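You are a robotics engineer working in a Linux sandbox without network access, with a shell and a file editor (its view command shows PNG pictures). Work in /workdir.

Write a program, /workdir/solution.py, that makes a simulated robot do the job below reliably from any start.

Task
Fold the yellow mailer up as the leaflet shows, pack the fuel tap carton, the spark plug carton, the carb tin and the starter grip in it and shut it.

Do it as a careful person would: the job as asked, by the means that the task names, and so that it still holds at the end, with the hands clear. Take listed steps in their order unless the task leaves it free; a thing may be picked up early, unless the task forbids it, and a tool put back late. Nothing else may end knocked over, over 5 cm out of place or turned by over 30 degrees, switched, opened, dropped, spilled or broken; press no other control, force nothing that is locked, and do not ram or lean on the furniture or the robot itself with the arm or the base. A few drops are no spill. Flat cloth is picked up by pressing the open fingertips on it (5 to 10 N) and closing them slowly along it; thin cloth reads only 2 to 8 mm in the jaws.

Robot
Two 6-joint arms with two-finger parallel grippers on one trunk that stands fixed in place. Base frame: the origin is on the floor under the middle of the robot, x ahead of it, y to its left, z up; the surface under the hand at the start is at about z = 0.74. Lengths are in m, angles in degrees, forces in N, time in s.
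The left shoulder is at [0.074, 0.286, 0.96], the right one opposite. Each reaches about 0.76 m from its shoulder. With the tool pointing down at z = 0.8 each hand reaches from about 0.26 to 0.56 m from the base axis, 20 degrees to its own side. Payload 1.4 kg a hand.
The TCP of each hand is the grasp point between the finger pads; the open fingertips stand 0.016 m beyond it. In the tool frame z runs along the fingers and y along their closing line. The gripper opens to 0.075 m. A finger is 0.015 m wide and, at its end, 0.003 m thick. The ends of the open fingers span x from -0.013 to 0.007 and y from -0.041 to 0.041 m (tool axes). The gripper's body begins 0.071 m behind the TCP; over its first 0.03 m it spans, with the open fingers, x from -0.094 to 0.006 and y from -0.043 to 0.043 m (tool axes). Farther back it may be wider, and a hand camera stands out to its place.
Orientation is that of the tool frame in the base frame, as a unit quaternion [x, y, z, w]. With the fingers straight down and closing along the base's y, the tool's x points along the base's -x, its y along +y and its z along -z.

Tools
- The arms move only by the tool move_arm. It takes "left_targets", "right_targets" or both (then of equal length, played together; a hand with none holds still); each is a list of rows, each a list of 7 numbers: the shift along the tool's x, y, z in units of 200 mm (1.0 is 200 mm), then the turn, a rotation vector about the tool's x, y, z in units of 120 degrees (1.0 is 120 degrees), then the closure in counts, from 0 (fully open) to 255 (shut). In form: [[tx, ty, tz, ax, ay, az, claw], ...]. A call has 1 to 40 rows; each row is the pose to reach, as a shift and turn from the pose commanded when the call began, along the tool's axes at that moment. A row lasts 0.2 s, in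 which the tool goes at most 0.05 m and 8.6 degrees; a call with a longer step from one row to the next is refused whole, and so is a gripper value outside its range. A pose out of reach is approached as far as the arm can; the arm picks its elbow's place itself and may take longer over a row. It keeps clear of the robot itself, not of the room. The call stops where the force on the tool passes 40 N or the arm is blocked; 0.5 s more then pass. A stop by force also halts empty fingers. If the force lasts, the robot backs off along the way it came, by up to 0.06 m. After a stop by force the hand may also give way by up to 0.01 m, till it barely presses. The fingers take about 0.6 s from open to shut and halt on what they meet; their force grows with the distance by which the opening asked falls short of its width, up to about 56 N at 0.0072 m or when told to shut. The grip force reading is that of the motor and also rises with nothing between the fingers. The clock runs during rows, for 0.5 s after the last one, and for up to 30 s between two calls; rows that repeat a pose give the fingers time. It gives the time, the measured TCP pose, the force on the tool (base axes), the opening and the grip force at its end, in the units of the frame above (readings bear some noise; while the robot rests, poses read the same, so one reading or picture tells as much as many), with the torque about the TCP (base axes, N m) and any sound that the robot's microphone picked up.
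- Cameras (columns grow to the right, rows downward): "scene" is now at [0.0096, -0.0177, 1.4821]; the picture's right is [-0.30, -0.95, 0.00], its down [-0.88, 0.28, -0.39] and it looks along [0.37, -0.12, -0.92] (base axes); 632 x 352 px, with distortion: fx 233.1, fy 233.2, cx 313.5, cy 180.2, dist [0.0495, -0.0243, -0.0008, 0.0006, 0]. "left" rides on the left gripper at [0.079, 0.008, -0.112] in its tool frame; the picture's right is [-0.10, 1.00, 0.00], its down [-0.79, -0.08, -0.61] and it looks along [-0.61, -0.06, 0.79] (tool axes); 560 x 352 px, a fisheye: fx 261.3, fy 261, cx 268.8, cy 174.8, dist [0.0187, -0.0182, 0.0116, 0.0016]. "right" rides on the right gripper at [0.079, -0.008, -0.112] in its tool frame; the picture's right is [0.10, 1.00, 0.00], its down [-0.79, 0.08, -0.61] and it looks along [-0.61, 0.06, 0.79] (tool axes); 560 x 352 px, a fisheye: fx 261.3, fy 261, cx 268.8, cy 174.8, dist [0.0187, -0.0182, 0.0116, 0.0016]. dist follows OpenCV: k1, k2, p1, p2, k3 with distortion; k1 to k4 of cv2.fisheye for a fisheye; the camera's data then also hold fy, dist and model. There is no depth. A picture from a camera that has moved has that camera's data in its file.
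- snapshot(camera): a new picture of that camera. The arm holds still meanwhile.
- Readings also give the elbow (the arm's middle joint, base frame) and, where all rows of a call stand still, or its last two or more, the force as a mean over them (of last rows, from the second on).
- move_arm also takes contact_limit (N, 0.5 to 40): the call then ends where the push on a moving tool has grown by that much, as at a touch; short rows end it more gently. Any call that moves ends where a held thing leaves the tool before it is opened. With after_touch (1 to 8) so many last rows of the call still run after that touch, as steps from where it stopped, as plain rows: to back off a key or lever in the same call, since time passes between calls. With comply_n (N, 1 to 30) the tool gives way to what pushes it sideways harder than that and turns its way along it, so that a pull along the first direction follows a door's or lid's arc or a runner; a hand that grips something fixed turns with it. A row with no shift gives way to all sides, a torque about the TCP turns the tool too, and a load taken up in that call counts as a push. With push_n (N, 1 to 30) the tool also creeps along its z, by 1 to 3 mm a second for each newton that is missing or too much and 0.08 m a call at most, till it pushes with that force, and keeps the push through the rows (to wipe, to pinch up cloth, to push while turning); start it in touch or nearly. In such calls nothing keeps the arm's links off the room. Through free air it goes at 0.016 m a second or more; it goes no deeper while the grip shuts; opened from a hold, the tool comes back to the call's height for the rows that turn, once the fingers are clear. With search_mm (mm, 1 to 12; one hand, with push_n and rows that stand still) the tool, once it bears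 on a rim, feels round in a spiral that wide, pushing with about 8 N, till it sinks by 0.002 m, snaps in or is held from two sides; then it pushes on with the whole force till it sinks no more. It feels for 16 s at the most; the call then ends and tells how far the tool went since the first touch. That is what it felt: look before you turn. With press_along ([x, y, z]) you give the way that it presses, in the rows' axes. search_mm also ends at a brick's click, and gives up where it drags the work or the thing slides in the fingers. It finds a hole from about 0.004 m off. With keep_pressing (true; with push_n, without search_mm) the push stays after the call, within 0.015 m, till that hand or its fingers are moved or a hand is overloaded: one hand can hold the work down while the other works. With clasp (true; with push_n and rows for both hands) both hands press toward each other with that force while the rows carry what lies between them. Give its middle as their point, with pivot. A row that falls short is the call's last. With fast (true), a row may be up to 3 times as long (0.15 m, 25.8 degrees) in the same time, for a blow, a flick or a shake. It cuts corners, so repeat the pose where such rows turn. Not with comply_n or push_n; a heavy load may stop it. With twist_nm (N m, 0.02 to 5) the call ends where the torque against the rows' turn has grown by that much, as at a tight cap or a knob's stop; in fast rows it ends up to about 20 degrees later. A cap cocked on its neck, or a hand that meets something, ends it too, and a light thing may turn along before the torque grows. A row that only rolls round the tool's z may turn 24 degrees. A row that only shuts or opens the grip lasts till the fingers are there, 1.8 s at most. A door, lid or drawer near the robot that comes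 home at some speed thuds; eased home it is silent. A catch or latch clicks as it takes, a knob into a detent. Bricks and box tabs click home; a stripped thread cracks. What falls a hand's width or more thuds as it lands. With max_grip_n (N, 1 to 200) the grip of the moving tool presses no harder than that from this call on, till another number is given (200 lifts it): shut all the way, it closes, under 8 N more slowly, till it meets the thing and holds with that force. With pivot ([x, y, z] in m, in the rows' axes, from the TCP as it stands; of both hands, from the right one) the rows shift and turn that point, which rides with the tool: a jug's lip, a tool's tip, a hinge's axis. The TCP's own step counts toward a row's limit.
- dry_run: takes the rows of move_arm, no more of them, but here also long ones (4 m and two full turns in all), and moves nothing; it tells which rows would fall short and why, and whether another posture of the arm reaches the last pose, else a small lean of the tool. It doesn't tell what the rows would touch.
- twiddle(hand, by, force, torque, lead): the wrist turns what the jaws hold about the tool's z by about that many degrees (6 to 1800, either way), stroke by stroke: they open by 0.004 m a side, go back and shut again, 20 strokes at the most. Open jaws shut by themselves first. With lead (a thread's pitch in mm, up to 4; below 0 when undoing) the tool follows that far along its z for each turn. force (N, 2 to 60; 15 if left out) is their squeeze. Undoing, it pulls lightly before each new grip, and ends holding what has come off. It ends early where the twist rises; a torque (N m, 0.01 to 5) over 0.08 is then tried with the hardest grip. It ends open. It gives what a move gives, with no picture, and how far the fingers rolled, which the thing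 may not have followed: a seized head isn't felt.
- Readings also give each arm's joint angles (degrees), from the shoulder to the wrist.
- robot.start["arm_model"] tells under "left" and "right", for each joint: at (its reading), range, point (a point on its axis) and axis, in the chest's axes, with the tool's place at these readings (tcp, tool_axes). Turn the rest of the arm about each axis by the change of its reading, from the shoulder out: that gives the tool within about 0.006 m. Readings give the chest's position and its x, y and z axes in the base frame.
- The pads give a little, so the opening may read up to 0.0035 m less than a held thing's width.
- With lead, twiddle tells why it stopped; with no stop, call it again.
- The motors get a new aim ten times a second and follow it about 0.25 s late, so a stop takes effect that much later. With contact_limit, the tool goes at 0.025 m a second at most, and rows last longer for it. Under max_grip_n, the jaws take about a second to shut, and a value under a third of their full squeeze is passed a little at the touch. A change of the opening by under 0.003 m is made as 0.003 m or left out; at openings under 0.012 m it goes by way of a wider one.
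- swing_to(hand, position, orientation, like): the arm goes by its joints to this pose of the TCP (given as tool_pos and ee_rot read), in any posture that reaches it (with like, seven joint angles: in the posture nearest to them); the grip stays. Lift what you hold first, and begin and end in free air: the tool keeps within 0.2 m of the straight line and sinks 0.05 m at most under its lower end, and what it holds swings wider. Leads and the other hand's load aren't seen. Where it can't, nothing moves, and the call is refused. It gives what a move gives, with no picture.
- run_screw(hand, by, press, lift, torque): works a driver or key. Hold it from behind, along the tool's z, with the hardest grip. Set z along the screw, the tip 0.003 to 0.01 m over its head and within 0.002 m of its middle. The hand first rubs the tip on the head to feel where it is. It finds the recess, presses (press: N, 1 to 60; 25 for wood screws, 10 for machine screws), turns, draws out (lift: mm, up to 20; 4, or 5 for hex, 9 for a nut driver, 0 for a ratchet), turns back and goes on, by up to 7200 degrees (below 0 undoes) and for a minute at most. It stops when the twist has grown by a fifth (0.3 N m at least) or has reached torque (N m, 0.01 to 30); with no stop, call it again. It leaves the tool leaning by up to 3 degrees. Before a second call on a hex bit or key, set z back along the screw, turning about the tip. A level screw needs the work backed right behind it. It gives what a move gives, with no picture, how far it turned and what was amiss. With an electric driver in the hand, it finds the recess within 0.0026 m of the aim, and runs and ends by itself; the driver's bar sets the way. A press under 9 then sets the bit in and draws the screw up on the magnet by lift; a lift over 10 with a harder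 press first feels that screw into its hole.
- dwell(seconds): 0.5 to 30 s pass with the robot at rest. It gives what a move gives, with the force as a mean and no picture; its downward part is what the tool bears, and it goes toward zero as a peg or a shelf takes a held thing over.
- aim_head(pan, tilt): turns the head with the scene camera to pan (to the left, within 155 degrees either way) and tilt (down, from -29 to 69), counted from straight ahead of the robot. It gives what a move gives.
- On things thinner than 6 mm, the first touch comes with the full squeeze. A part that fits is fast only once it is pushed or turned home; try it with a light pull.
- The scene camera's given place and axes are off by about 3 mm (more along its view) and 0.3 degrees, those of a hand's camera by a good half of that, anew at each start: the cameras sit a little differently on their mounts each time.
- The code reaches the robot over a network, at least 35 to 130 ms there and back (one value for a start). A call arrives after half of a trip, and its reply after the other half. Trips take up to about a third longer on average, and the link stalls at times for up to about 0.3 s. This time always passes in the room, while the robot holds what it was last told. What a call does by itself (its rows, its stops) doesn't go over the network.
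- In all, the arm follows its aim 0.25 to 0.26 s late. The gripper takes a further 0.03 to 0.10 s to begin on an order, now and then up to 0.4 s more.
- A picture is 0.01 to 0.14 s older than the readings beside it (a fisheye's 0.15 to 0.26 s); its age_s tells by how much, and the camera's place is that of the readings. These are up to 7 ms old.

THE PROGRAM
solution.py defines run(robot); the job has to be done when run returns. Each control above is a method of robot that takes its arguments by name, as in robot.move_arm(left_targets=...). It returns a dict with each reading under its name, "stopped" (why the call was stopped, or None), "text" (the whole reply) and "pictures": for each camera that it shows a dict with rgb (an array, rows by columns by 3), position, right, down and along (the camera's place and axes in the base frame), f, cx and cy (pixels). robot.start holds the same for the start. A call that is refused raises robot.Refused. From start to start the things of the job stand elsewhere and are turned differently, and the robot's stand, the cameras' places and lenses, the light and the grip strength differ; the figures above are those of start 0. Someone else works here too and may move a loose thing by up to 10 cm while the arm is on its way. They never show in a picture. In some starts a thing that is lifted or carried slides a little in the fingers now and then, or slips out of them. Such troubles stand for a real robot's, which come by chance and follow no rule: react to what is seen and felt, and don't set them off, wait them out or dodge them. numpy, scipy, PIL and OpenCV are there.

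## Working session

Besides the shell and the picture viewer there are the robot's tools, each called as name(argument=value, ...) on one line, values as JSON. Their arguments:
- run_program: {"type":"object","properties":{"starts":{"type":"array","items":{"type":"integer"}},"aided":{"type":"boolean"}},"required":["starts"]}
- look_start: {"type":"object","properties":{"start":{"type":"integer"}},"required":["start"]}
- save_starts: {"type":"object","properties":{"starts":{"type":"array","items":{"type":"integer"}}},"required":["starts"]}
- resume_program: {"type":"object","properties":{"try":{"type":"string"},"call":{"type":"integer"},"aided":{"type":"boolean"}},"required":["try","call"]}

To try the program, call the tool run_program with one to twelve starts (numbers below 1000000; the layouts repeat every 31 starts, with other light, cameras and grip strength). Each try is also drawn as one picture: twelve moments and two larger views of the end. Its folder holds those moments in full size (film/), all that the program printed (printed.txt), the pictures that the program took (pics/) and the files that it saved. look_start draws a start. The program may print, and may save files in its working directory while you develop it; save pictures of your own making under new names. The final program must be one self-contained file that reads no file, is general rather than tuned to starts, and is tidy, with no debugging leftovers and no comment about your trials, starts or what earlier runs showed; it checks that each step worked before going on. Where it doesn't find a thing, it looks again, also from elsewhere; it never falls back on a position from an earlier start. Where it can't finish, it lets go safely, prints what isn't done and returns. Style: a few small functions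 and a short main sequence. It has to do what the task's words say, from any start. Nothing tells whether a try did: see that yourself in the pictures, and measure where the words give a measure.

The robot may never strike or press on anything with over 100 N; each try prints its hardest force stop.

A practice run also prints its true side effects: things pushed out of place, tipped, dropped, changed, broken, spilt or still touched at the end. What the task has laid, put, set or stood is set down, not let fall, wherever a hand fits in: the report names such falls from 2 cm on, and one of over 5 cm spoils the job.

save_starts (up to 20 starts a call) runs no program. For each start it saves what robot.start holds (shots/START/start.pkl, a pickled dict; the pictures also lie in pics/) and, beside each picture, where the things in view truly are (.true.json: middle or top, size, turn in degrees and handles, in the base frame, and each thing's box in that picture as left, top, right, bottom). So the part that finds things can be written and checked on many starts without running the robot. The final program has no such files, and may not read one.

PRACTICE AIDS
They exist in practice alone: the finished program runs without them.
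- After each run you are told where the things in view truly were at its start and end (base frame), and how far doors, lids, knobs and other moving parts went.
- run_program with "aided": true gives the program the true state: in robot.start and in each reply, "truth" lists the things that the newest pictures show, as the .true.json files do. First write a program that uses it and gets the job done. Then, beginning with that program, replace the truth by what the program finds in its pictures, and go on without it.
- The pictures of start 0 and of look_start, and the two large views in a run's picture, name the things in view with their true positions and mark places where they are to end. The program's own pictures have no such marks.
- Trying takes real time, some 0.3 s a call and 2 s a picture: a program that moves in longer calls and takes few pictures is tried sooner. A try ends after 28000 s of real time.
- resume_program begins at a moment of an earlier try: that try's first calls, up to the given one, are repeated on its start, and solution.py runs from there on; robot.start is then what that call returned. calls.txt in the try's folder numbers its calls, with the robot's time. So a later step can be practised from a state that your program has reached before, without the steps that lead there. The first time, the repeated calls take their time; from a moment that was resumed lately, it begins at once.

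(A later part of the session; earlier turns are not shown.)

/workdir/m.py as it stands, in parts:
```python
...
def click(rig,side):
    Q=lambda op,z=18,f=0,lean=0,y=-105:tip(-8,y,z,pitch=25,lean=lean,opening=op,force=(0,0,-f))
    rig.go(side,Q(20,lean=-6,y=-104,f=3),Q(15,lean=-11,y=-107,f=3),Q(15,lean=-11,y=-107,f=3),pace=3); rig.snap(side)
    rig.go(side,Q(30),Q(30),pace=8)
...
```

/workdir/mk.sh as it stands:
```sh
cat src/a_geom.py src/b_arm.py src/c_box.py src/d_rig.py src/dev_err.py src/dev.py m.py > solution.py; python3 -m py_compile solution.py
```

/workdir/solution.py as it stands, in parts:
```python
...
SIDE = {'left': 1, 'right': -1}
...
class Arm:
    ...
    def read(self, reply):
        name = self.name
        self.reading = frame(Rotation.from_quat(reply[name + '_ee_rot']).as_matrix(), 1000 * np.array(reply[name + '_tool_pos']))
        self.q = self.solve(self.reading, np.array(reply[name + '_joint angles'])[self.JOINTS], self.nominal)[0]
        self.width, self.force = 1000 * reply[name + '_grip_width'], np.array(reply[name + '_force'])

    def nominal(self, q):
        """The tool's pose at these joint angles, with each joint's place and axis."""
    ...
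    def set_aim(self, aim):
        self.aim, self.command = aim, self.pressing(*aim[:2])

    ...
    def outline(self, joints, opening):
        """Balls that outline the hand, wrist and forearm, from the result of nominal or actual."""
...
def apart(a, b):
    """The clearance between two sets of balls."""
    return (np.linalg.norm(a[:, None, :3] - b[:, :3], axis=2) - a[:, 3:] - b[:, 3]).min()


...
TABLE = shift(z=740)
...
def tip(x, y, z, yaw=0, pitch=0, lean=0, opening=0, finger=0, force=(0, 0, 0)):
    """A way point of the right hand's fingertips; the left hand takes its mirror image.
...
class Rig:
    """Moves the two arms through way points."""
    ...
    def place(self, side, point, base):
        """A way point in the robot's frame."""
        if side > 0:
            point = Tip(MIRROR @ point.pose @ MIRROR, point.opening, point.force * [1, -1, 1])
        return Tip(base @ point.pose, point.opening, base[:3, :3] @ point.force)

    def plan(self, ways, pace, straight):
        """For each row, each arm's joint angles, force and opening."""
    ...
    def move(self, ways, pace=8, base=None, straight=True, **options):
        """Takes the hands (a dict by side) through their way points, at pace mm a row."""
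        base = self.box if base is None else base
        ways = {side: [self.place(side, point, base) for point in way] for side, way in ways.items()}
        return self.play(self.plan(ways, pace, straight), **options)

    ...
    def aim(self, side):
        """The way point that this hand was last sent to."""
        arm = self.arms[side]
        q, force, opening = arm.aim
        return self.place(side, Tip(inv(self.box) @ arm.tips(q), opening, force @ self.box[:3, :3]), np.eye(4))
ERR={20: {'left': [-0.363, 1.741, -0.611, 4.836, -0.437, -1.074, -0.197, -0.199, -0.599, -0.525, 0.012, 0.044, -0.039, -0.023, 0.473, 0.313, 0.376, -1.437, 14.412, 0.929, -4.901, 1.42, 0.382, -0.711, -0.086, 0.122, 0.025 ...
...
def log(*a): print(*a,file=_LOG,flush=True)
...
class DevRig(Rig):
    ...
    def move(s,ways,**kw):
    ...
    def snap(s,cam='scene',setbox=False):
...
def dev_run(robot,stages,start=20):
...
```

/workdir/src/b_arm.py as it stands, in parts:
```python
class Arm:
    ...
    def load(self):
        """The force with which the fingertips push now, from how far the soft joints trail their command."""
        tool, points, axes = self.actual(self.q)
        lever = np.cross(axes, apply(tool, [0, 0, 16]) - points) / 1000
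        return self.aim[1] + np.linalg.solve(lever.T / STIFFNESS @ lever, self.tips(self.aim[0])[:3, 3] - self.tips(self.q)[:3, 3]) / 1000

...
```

```bash
cd /workdir
cp m.py m_059.py; cat top.py cam.py; cat cal1.py; cat fitarm.py
```

```text
import pickle,sys,numpy as np,cv2
from cam import *
def top(s,res=4):
    st=pickle.load(open(f'shots/{s}/start.pkl','rb')); c=st['pictures']['scene']
    xs=np.arange(1050,0,-res); ys=np.arange(700,-700,-res); Y,X=np.meshgrid(ys,xs)
    px=project(c,np.stack([X,Y,0*X+740],-1)/1000).astype(np.float32)
    im=cv2.remap(c['rgb'][...,::-1].copy(),px[...,0],px[...,1],cv2.INTER_LINEAR)
    for x in (200,400,600,800):
        for y in (-400,-200,0,200,400): cv2.circle(im,((700-y)//res,(1050-x)//res),1,(255,0,0),-1)
    cv2.circle(im,(700//res,650//res),4,(0,0,255),1)
    cv2.putText(im,str(s),(5,20),0,0.7,(255,255,0),2); return im
S=list(map(int,sys.argv[1:])); ims=[top(s) for s in S]
while len(ims)%4: ims.append(ims[0]*0)
cv2.imwrite('v/a.png',np.vstack([np.hstack(ims[i:i+4]) for i in range(0,len(ims),4)]))
import cv2, numpy as np
def project(c,P):
    P=np.asarray(P,float); d=P-np.asarray(c['position'])
    x,y,z=d@np.asarray(c['right']),d@np.asarray(c['down']),d@np.asarray(c['along'])
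    k=c['dist']
    if c['model']=='fisheye':
        r=np.hypot(x,y)+1e-12; t=np.arctan2(r,z); t2=t*t
        s=t*(1+t2*(k[0]+t2*(k[1]+t2*(k[2]+t2*k[3]))))/r; u,v=x*s,y*s
    else:
        z=np.maximum(z,1e-3); x,y=x/z,y/z; r2=np.minimum(x*x+y*y,3.0); s=1+r2*(k[0]+r2*(k[1]+r2*k[4]))
        u=x*s+2*k[2]*x*y+k[3]*(r2+2*x*x); v=y*s+k[2]*(r2+2*y*y)+2*k[3]*x*y
    return np.stack([c['f']*u+c['cx'],c['fy']*v+c['cy']],-1)
def rays(c,px):
    px=np.asarray(px,float).reshape(-1,1,2); K=np.array([[c['f'],0,c['cx']],[0,c['fy'],c['cy']],[0,0,1]])
    und=cv2.fisheye.undistortPoints if c['model']=='fisheye' else cv2.undistortPoints
    n=und(px,K,np.asarray(c['dist'],float)).reshape(-1,2)
    d=n[:,:1]*np.asarray(c['right'])+n[:,1:]*np.asarray(c['down'])+np.asarray(c['along'])
    return d/np.linalg.norm(d,axis=1)[:,None]
import pickle,numpy as np,sys
from scipy import ndimage
from scipy.optimize import least_squares
exec(open('kin.py').read()); exec(open('cam.py').read())
np.set_printoptions(precision=2,suppress=True,linewidth=200)
def rz(a): return Rot.from_euler('z',a,degrees=True).as_matrix()
def blankpose(truth):
    T={t['name'][14:]:t for t in truth if t['name'].startswith('yellow mailer')}
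    piv={'back wall':(66.5,0),'front wall':(-66.5,0),'left back ear':(98.7,104.9),'left front ear':(-98.7,104.9),'right back ear':(98.7,-104.9),'right front ear':(-98.7,-104.9),'left inner wall':(0,178.1),'right inner wall':(0,-178.1),'left outer wall':(0,108.2),'right outer wall':(0,-108.2),'left wall top':(0,171.2),'right wall top':(0,-171.2),'lid':(129.5,0),'tuck flap':(259.5,0)}
    A=np.array([piv[n] for n in piv if n in T])/1000; Bq=np.array([T[n]['pivot'][:2] for n in piv if n in T])
    s=least_squares(lambda x:(A@rz(x[2])[:2,:2].T+x[:2]-Bq).ravel(),[*T['']['centre'][:2],T['']['yaw']+90]).x
    return s
def feat(rgb):
    f=cv2.GaussianBlur(rgb.astype(np.float32),(0,0),0.6)+8
    return np.log(f[...,1]/f[...,2])
def moved(c,x):
    c=dict(c); R=Rot.from_rotvec(x[3:]).as_matrix()
    for k in ('right','down','along'): c[k]=R@c[k]
    c['position']=c['position']+x[:3]; return c
def samples(half,step=5):
    P=[];T=[]
    for sg in (1,-1):
        for a,b in half:
            a=np.array(a,float)*[1,sg];b=np.array(b,float)*[1,sg]; L=np.linalg.norm(b-a); n=max(1,int(L/step))
            for k in range(n): P.append(a+(b-a)*(k+.5)/n); T.append((b-a)/L*sg)
    return np.array(P),np.array(T)
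def fit(c,bp,half):
    P2,T2=samples(half); R=rz(bp[2]); o=np.array([bp[0],bp[1],0.74])
    N=np.c_[-T2[:,1],T2[:,0],0*T2[:,0]]@R.T   # outward
    F=feat(c['rgb']); x=np.zeros(6)
    for reach in (30,20,10,5,3,3):
        cc=moved(c,x)
        P=np.c_[P2/1000,0*P2[:,0]]@R.T+o
        facing=((cc['position']-P)*N).sum(1)>0
        P[:,2]+=np.where(facing,0.0,0.003)
        uv=project(cc,P); t=project(cc,P+np.c_[T2,0*T2[:,0]]@R.T*1e-3)-uv; t/=np.linalg.norm(t,axis=1)[:,None]
        n=np.c_[-t[:,1],t[:,0]]; n*=np.sign(((project(cc,P+N*1e-3)-uv)*n).sum(1))[:,None]
        s=np.arange(-reach-3,reach+3.1,0.5); Q=uv[:,None]+s[None,:,None]*n[:,None]
        v=ndimage.map_coordinates(F,[Q[...,1],Q[...,0]],order=1,cval=np.nan)
        g=np.nan_to_num(v[:,4:-8]-v[:,8:-4]); ins,out=v[:,:-12],v[:,12:]
        g=np.where((out>0.25)&(ins>0.75),g,0); k=g.argmax(1); i=np.arange(len(k)); ok=(g[i,k]>0.15)&(k>0)&(k<g.shape[1]-1)
        k=np.clip(k,1,g.shape[1]-2); den=g[i,k-1]-2*g[i,k]+g[i,k+1]-1e-9
        d=s[6:-6][k]+0.25*(g[i,k-1]-g[i,k+1])/den; tgt=uv+d[:,None]*n
        ok&=~facing|(reach>5)
        r=least_squares(lambda x:np.r_[((project(moved(c,x),P[ok])-tgt[ok])*n[ok]).sum(1),x[:3]/0.01,x[3:]/0.05],x,loss='cauchy',f_scale=reach/6,x_scale=[.01]*3+[.05]*3); x=r.x
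    return x,ok.sum(),np.median(np.abs(r.fun[:-6]))
def rect(c,bp,res=0.5,z=0.743):
    X,Y=np.meshgrid(np.arange(330,-140,-res),np.arange(250,-250-res/2,-res),indexing='ij')
    P=np.stack([X,Y,0*X],-1)/1000@rz(bp[2]).T+[bp[0],bp[1],z]
    uv=project(c,P).astype(np.float32); o=cv2.remap(c['rgb'],uv[...,0],uv[...,1],cv2.INTER_LINEAR).astype(np.float32)
    d=P-c['position']; dist=np.linalg.norm(d,axis=-1); w=(d[...,2]/dist)**2/dist**4*((o[...,0]-o[...,2])>50)
    return o,w
half=[((-129.5,15),(-129.5,100)),((-112,167),(-75,167)),((-62,182),(-62,236)),((-15,239),(15,239)),((62,236),(62,182)),((75,167),(112,167)),((195,151),(232,151)),((315,80),(315,0))]
if __name__=='__main__':
    acc=0;W=0
    for run in ('006_start20','006_start23'):
        d=pickle.load(open(f'runs/{run}/data.pkl','rb')); bp=blankpose(sum([r['truth'] for _,r,_ in d],[])); print(bp*[1000,1000,1])
        for h,r,cmd in d[1:]:
            c=r['pictures'][h]; x,n,e=fit(c,bp,half)
            if n>35 and e<0.6:
                o,w=rect(moved(c,x),bp); acc=acc+o*w[...,None]; W=W+w
            print(n,round(e,2),end=' | ')
    o=acc/(W[...,None]+1e-9); np.save('v/avg.npy',o); cv2.imwrite('v/a.png',o[...,::-1])
import pickle,sys
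exec(open('src/a_geom.py').read()); exec(open('src/b_arm.py').read())
np.set_printoptions(precision=2,suppress=True,linewidth=200)
out=pickle.load(open('cal.pkl','rb')); E={}
for (run,h),L in out.items():
    s=int(run.split('start')[1]); st=pickle.load(open(f"shots/{s}/start.pkl",'rb')); a=Arm(st,h)
    obs=[]
    for c,ct,cmd,n,e in L:
        q=a.solve(camera_pose(c)@inv(a.mount),a.at,a.nominal)[0]; obs.append((q,camera_pose(ct)))
    W=np.array([1,1,1,4,4,4.])
    for it in range(6):
        A=[];y=[]
        for q,T in obs:
            P,J=a.camera(q); r=gap(P,T)*W; w=1/np.sqrt(1+(r@r)/12); A.append(J*W[:,None]*w); y.append(r*w)
        A=np.vstack(A+[np.diag(1/a.SPREAD)]); yy=np.concatenate(y+[-a.error/a.SPREAD]); a.error+=np.linalg.lstsq(A,yy)[0]
    print(s,h,np.std(y,0),a.error); E.setdefault(s,{})[h]=a.error.round(3).tolist()
open('src/dev_err.py','w').write('ERR=%r\n'%E)
```

```bash
cd /workdir && python3 top.py 0 1 2 3 4 5 6 7 8 9 10 11 12 13 14 15 && cp v/a.png v/b.png && python3 top.py 16 17 18 19 20 21 22 23 24 25 26 27 28 29 30 && python3 -c "
import pickle
st=pickle.load(open('shots/20/start.pkl','rb')); print(list(st)); print({k:(v if k!='rgb' else v.shape) for k,v in st['pictures']['scene'].items()})
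"; ls shots/20 shots/20/pics
```

```text
['stopped', 'text', 'time', 'left_tool_pos', 'left_ee_rot', 'left_force', 'left_moment', 'left_grip_width', 'left_gripper_force', 'left_joint angles', 'left_elbow', 'right_tool_pos', 'right_ee_rot', 'right_force', 'right_moment', 'right_grip_width', 'right_gripper_force', 'right_joint angles', 'right_elbow', 'chest position', 'chest axes', 'head pan, tilt', 'pictures', 'arm_model']
{'position': array([ 0.0123, -0.0112,  1.4829]), 'right': array([-0.1878, -0.9822,  0.    ]), 'down': array([-0.8974,  0.1716, -0.4064]), 'along': array([ 0.3992, -0.0763, -0.9137]), 'f': 229.6, 'cx': 313.5, 'cy': 180.2, 'fy': 229.6, 'dist': array([ 0.0495, -0.0243, -0.0008,  0.0006,  0.    ]), 'model': 'radial', 'age_s': 0.019, 'rgb': (352, 632, 3)}
shots/20:
pics
start.pkl

shots/20/pics:
000_left.json
000_left.png
000_left.true.json
000_right.json
000_right.png
000_right.true.json
000_scene.json
000_scene.png
000_scene.true.json
```

View /workdir/v/b.png

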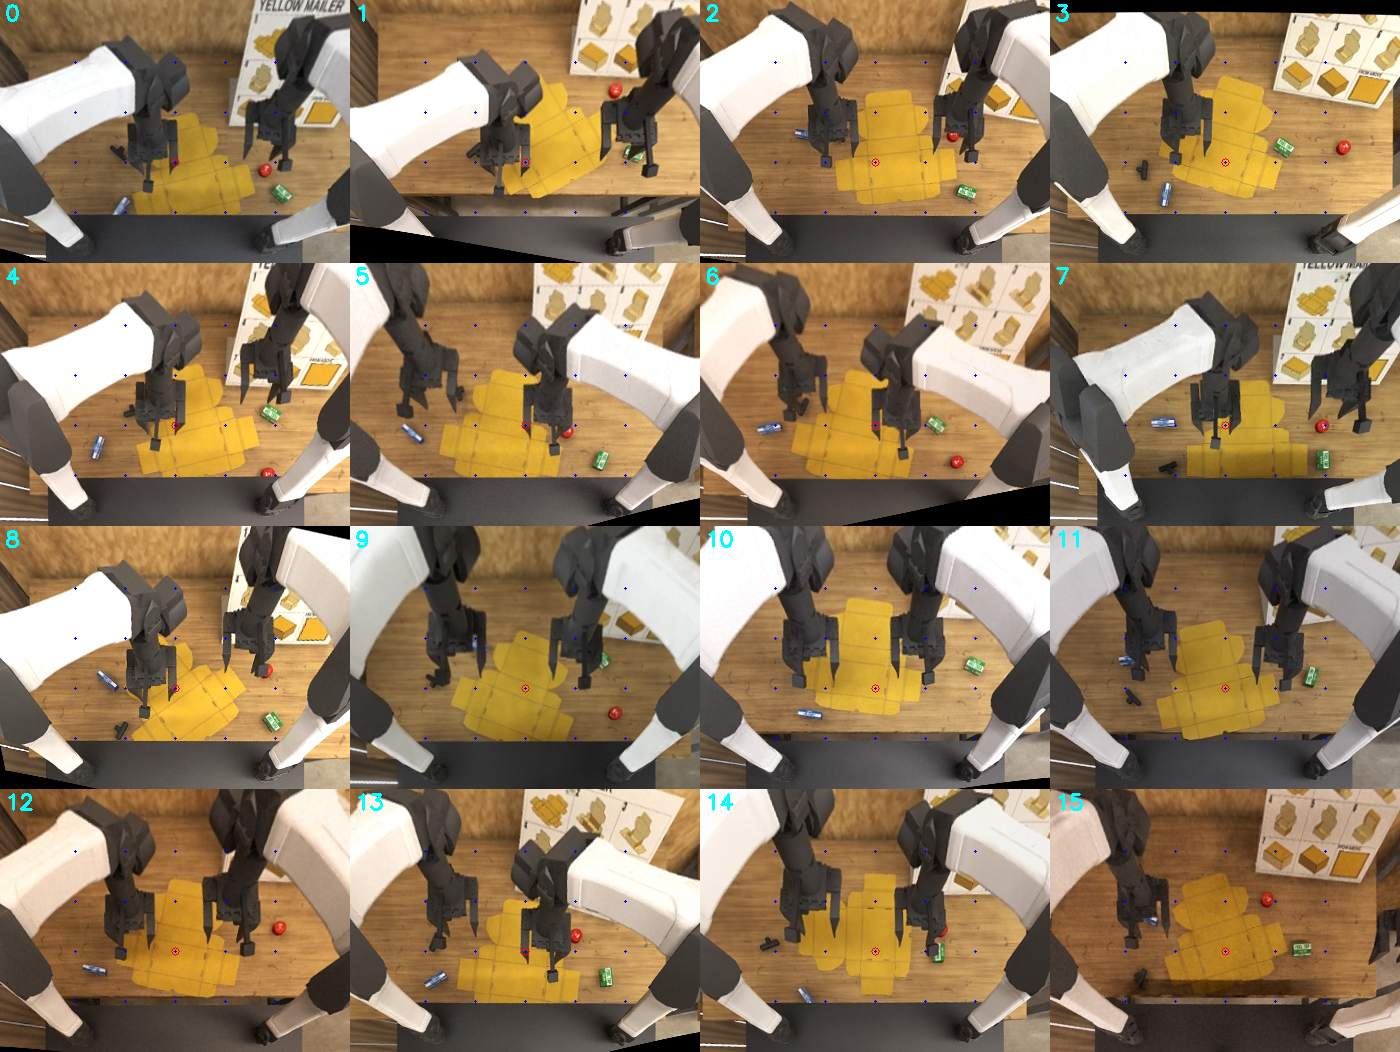

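View /workdir/v/a.png

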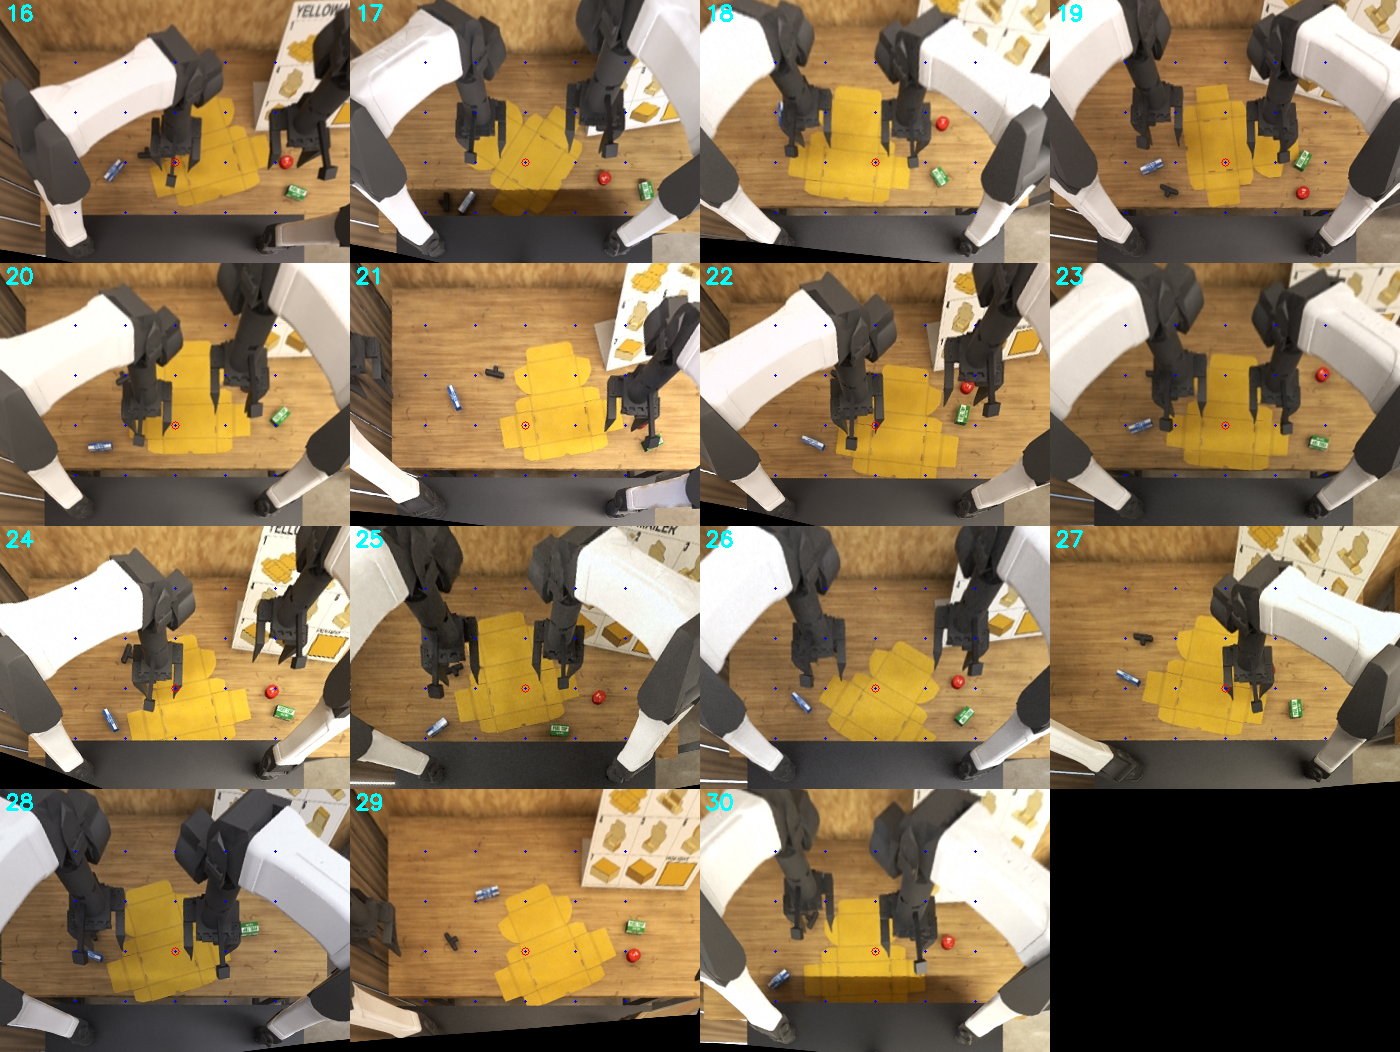

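```bash
cd /workdir && python3 - <<'E'
import pickle,numpy as np,json
np.set_printoptions(precision=0,suppress=True,linewidth=200)
for s in range(31):
    st=pickle.load(open(f'shots/{s}/start.pkl','rb'))
    T={}
    for c in ('scene','left','right'):
        j=json.load(open(f'shots/{s}/pics/000_{c}.true.json'))
        for t in (j if isinstance(j,list) else j.get('things',j)): T[t['name']]=t
    f=lambda n:(str(np.r_[np.array(T[n]['centre'][:2])*1000,T[n]['yaw']+90*(n=='yellow mailer')]).replace('.','') if n in T else '?')
    print(s,*[str(np.array(st[h+'_tool_pos'])*1000).replace('.','') for h in('left','right')],'|',*[f(n) for n in('yellow mailer','spark plug carton','starter grip','fuel tap carton','carb tin')])
E
sed -n '/^def run/,$p' runs/006_start20/solution.py | head -50
```

```text
0 [267  54 952] [ 310 -245  952] | [275 -74  15] [213 213 -33] [441 219  50] [ 272 -419 -132] [ 365 -356 -113]
1 [269  53 952] [ 302 -251  981] | [ 438 -121   29] [565 249  67] [436 194 -48] [ 428 -420   70] [ 675 -349   90]
2 [319 100 951] [ 331 -215  951] | [373 -84   6] [504 267  80] [500 134 -55] [ 281 -361   70] [ 510 -311   -6]
3 [318 102 952] [ 324 -528  951] | [414  27 -17] [263 239 169] [363 335 174] [ 448 -223 -123] [ 449 -455 -157]
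4 [271  38 952] [ 362 -230  951] | [318 -91  14] [305 307 161] [457 168 105] [ 435 -378   57] [ 197 -365   14]
5 [321 229 993] [266 -57 952] | [297  94 -11] [ 359  439 -131] [533 257  24] [ 252 -302  158] [ 369 -168 -179]
6 [347 188 951] [267 -56 952] | [302  88 -12] [385 414 101] [477 293 156] [ 401 -245   51] [ 255 -327   27]
7 [273  17 952] [ 296 -261 1004] | [259 -87   1] [405 243  92] [223 223 -69] [ 256 -384 -179] [ 391 -380  128]
8 [266  57 952] [ 348 -185  951] | [305 -52  36] [ 424  266 -131] [234 219 151] [ 263 -380   35] [ 464 -354  -40]
9 [ 297  152 1015] [ 313 -114  977] | [309  54 -21] [562 195  87] [ 421  362 -117] [ 511 -297   41] [ 298 -351  -40]
10 [300 146 993] [320 -96 978] | [432  56  -7] [290 252  82] [ 578  271 -131] [ 480 -390   64] [ 570 -251   -8]
11 [349 184 952] [ 308 -130  952] | [345  24  13] [505 365 -81] [ 351  366 -139] [ 437 -342  -16] [ 587 -229    9]
12 [315 108 952] [ 304 -135 1009] | [368 -16 -11] [ 325  311 -103] [ 643  193 -117] [ 549 -293  -96] [ 489 -415  -90]
13 [342 194 952] [268 -49 952] | [281  28  -6] [277 352 123] [424 349 -23] [ 289 -314 -173] [ 453 -195  143]
14 [ 303  139 1016] [ 312 -115  952] | [463 -17  88] [207 263  37] [427 416 110] [ 383 -252   -1] [ 475 -263   67]
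15 [337 206 952] [ 271 -457  950] | [390  -7  17] [ 525  305 -111] [295 336 158] [ 405 -303  -86] [ 601 -168  131]
16 [273  -8 952] [ 264 -293  992] | [ 382 -143   16] [360 240 -40] [432 110  92] [ 272 -470 -111] [ 392 -434  -80]
17 [319 102 952] [ 296 -154 1024] | [398 -45  57] [240 228 -35] [243 322 179] [ 286 -479   13] [ 336 -315   36]
18 [352 175 951] [324 -80 951] | [379 102  -7] [ 579  363 -179] [655 290  64] [ 335 -251   32] [ 546 -262  -96]
19 [354 177 952] [ 318 -105  952] | [472  34 -84] [381 291 -65] [ 283  229 -112] [ 406 -299  -30] [ 280 -299 -102]
20 [267  54 952] [ 301 -144 1013] | [411 -61   1] [306 289  96] [581 199 118] [ 423 -414  -45] [ 548 -286 -132]
21 [384 435 948] [ 286 -271  952] | [ 403 -139   10] [ 497  282 -159] [604 124  77] [ 324 -492  114] [ 407 -448 -174]
22 [269  43 982] [ 325 -223 1011] | [320 -84  -6] [ 326  247 -114] [ 580  151 -123] [ 437 -338  -12] [ 548 -358  140]
23 [312 111 983] [ 309 -125  952] | [356 -13  -4] [386 325 -69] [579 271 -95] [ 324 -366   76] [ 591 -381  -37]
24 [271  34 952] [ 372 -273  951] | [288 -54  12] [ 269  253 -153] [528 183 -21] [ 296 -425 -106] [ 379 -378  -65]
25 [ 287  170 1001] [324 -75 951] | [376  31  12] [241 339 129] [462 272 -67] [ 230 -135  -94] [ 359 -288  -43]
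26 [308 131 985] [ 339 -202  984] | [282  -9 -31] [ 340  292 -135] [558 160 -40] [ 287 -351  138] [ 423 -327  149]
27 [290 566 953] [267 -53 952] | [357  75 -11] [ 429  371 -117] [579 314 -97] [ 309 -282    6] [ 457 -177   -3]
28 [282 179 997] [ 258  -85 1004] | [357  23  16] [380 327  72] [477 318  29] [ 482 -290   97] [ 569 -125   68]
29 [299 404 950] [ 212 -513  991] | [ 351 -126   22] [627 141 -74] [443 277  32] [ 493 -440  -98] [ 381 -433 -147]
30 [357 168 951] [ 260  -80 1013] | [287  43   2] [279 381 -49] [520 256 153] [ 488 -163   13] [ 425 -287 -100]
def run(robot):
    b=B(robot); P=b.P; rng=np.random.default_rng(int(robot.start['left_tool_pos'][0]*1e4))
    data=[]; K={h:Kin(robot.start,h) for h in ('left','right')}
    def keep(h,r): data.append((h,{k:v for k,v in r.items()},b.cmd[h]))
    park={'left':np.array([0.28,0.45,0.97]),'right':np.array([0.28,-0.45,0.97])}
    for h in park: b.go(h,park[h],down(),255,quiet=True)
    keep('left',robot.snapshot(camera='scene'))
    first=True
    for h,sg in (('left',1),('right',-1)):
        n=0
        for _ in range(400):
            p=P(rng.uniform(-130,150),sg*rng.uniform(-100,230),rng.uniform(45,130))
            az=np.degrees(np.arctan2(p[1]-sg*0.3,p[0]-0.06))
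            R=rz(az)@rx(rng.uniform(-30,30))@down(0,rng.uniform(-15,35),rng.uniform(-95,95))
            q,e=K[h].ik(p,R)
            if e>1e-3 or (np.minimum(q-K[h].rng[:,0],K[h].rng[:,1]-q)<5).any(): continue
            cp=p+R@[0.079,0,-0.112]; al=R@[-0.35,0,0.94]; g=b.loc(cp+al*(0.74-cp[2])/al[2])
            if abs(g[1])>160 or abs(g[0]-40)>170 or cp[0]<0.21 or cp[2]<0.84: continue
            p0,R0=b.cmd[h]
            d=robot.dry_run(**{h+'_targets':[[*map(float,R0.T@(p-p0)/0.2),*map(float,Rot.from_matrix(R0.T@R).as_rotvec(degrees=True)/120),255]]})
            if first or 'short' in d['text']: log(d); first=False
            if 'short by' in d['text']: continue
            b.go(h,p,R,quiet=True); robot.dwell(seconds=0.5)
            keep(h,robot.snapshot(camera=h)); n+=1
            if n>=22: break
        b.go(h,park[h],down(),255,quiet=True)
    pickle.dump(data,open('data.pkl','wb'))
```

```bash
cd /workdir && cp m.py m_fold.py && cat > m.py <<'E'
ASIDE=tip(280,-420,210,opening=0)
TOUR=[tip(330,-160,120),tip(300,-210,100,0,12,50),tip(410,-200,100,0,-5,58),tip(410,-210,160,60,8,25),tip(370,-220,110,90,28,0),
      tip(400,-230,160,90,18,-25),tip(330,-200,110,90,0,5),tip(390,-230,130,40,28,10),tip(340,-150,120,-20,15,25)]
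def s_survey(rig):
    rig.box=TABLE
    for a in rig.arms.values(): log(a.range.tolist())
    rig.move({1:[ASIDE],-1:[ASIDE]},pace=30,straight=False); rig.robot.aim_head(pan=0,tilt=62)
    def look(*cams):
        r=rig.robot.dwell(seconds=0.5)
        for a in rig.arms.values(): a.read(r)
        for c in cams: rig.snap(c)
    look('scene',1,-1)
    for w in TOUR:
        rig.move({1:[w],-1:[w]},pace=30,straight=False); look(1,-1)
    rig.move({1:[ASIDE],-1:[ASIDE]},pace=30,straight=False); look('scene')
    pickle.dump(rig.robot.start,open('start.pkl','wb'))
STAGES=[s_survey]
def run(robot):
    ERR[20]={h:[0.]*27 for h in SIDE}; dev_run(robot,STAGES)
E
sh mk.sh; cat > t.py <<'E'
import pickle,os
os.chdir('/tmp/dry'); exec(open('/workdir/solution.py').read())
np.set_printoptions(precision=0,suppress=True)
class R: pass
for s in (0,3,21,27,29,16,13):
    r=R(); r.start=pickle.load(open(f'/workdir/shots/{s}/start.pkl','rb')); rig=Rig(r); o=[]
    for w in [ASIDE]+TOUR+[ASIDE]:
        rows=rig.plan({k:[rig.place(k,w,TABLE)] for k in (1,-1)},30,False); near=np.array([999.]*4)
        for row in rows:
            O=[a.outline(a.nominal(row[k][0]),row[k][2]) for k,a in rig.arms.items()]; A=np.vstack(O)
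            near=np.minimum(near,(apart(*O),min(map(off_stand,O)),(A[:,2]-A[:,3]).min()-740,-(A[:,0]+A[:,3]).max()))
        for k,a in rig.arms.items(): a.set_aim(rows[-1][k])
        o.append(near)
        if s==0: print(near,len(rows),rig.arms[-1].aim[0],rig.arms[1].aim[0])
    print(s,o[0],np.min(o,0))
print(rig.arms[1].range.T,rig.arms[-1].range.T)
E
python3 t.py
```

```text
[ 204.  142.  195. -471.] 13 [-24.   4. 104.  72.  90. -24.] [-24.   4. 104.  72.  90. -24.]
[ 198.  143.  118. -480.] 10 [ 24.  20. 105.  55.  90.  24.] [ 24.  20. 106.  55.  90.  24.]
[ 252.   39.   89. -465.] 9 [-12.  12. 139.  25.  39.  -5.] [-12.  12. 139.  25.  39.  -5.]
[ 391.   50.   93. -568.] 10 [ -7.  49.  85.  66.  34. -20.] [ -7.  49.  85.  66.  34. -20.]Traceback (most recent call last):
  File "/workdir/t.py", line 8, in <module>
    rows=rig.plan({k:[rig.place(k,w,TABLE)] for k in (1,-1)},30,False); near=np.array([999.]*4)
  File "<string>", line 278, in plan
  File "<string>", line 138, in reach
Trouble: the left hand cannot reach [410. 210. 900.]
```

```bash
cd /workdir && python3 - <<'E'
s=open('m.py').read()
a=s.index('TOUR='); b=s.index('def s_survey')
s=s[:a]+'''TOUR=[tip(330,-160,120),tip(310,-210,100,0,12,50),tip(370,-190,100,0,0,58),tip(400,-210,140,60,15,25),tip(370,-220,110,90,28,0),
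      tip(420,-230,160,90,18,-25),tip(330,-200,110,90,0,5),tip(390,-230,130,40,28,10),tip(340,-150,120,-20,15,25)]
'''+s[b:]
open('m.py','w').write(s)
E
sh mk.sh; python3 t.py
```

```text
[ 204.  142.  195. -471.] 13 [-24.   4. 104.  72.  90. -24.] [-24.   4. 104.  72.  90. -24.]
[ 198.  143.  118. -480.] 10 [ 24.  20. 105.  55.  90.  24.] [ 24.  20. 106.  55.  90.  24.]
[ 250.   43.   89. -467.] 9 [-12.  13. 137.  25.  39.  -4.] [-12.  13. 137.  25.  39.  -4.]
[ 370.   57.   93. -511.] 5 [ -7.  37. 107.  48.  33. -13.] [ -7.  37. 107.  47.  33. -13.]
[ 315.  121.   93. -560.] 10 [  7.  36.  79.  76.  63. -53.] [  6.  36.  79.  76.  63. -53.]
[ 316.  185.  104. -548.] 7 [  6.  13. 117.  47.  62. -83.] [  6.  13. 117.  47.  62. -83.]
[ 319.  189.  111. -460.] 5 [ 11.  -1. 125.  28.  77. -80.] [ 11.  -1. 125.  28.  77. -80.]
[ 185.  160.  108. -436.] 6 [ 27.  17. 112.  56.  88. -63.] [ 27.  17. 112.  56.  88. -63.]
[ 206.  137.  106. -468.] 11 [  3.   9. 119.  35.  66. -31.] [  3.   9. 119.  35.  66. -31.]
[ 262.   90.  114. -463.] 13 [ 17.  -2. 137.  18.  80.  43.] [ 17.  -2. 137.  18.  80.  43.]
[ 303.   97.  117. -439.] 12 [-24.   4. 104.  72.  90. -24.] [-24.   4. 104.  72.  90. -24.]
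0 [ 204.  142.  195. -471.] [ 185.   43.   89. -560.]
3 [ 473.  145.  195. -482.] [ 185.   43.   89. -560.]
21 [ 584.  145.  195. -507.] [ 185.   43.   89. -560.]
27 [ 438.  142.  195. -465.] [ 185.   43.   89. -560.]
29 [ 606.  125.  196. -434.] [ 185.   43.   89. -560.]
16 [ 182.  145.  197. -491.] [ 182.   43.   89. -560.]
13 [ 155.  143.  195. -483.] [ 155.   43.   89. -560.]
[[-148.  -88.    2.  -88.    2. -118.]
 [ 173.  118.  175.   88.  178.  118.]] [[-148.  -88.    2.  -88.    2. -118.]
 [ 173.  118.  175.   88.  178.  118.]]
```

```bash
cd /workdir && sed -i 's/tip(400,-210,140,60,15,25),tip(370,-220,110,90,28,0)/tip(370,-210,140,55,15,22),tip(370,-220,110,90,28,-5)/' m.py && sh mk.sh && python3 t.py | sed -n '5,6p;12p'
```

```text
[ 319.  117.   93. -524.] 10 [  7.  25.  95.  66.  64. -46.] [  7.  25.  95.  66.  64. -46.]
[ 319.  176.  104. -511.] 8 [  6.   9. 122.  40.  63. -83.] [  6.   9. 122.  40.  63. -83.]
0 [ 204.  142.  195. -471.] [ 185.   43.   89. -524.]
```

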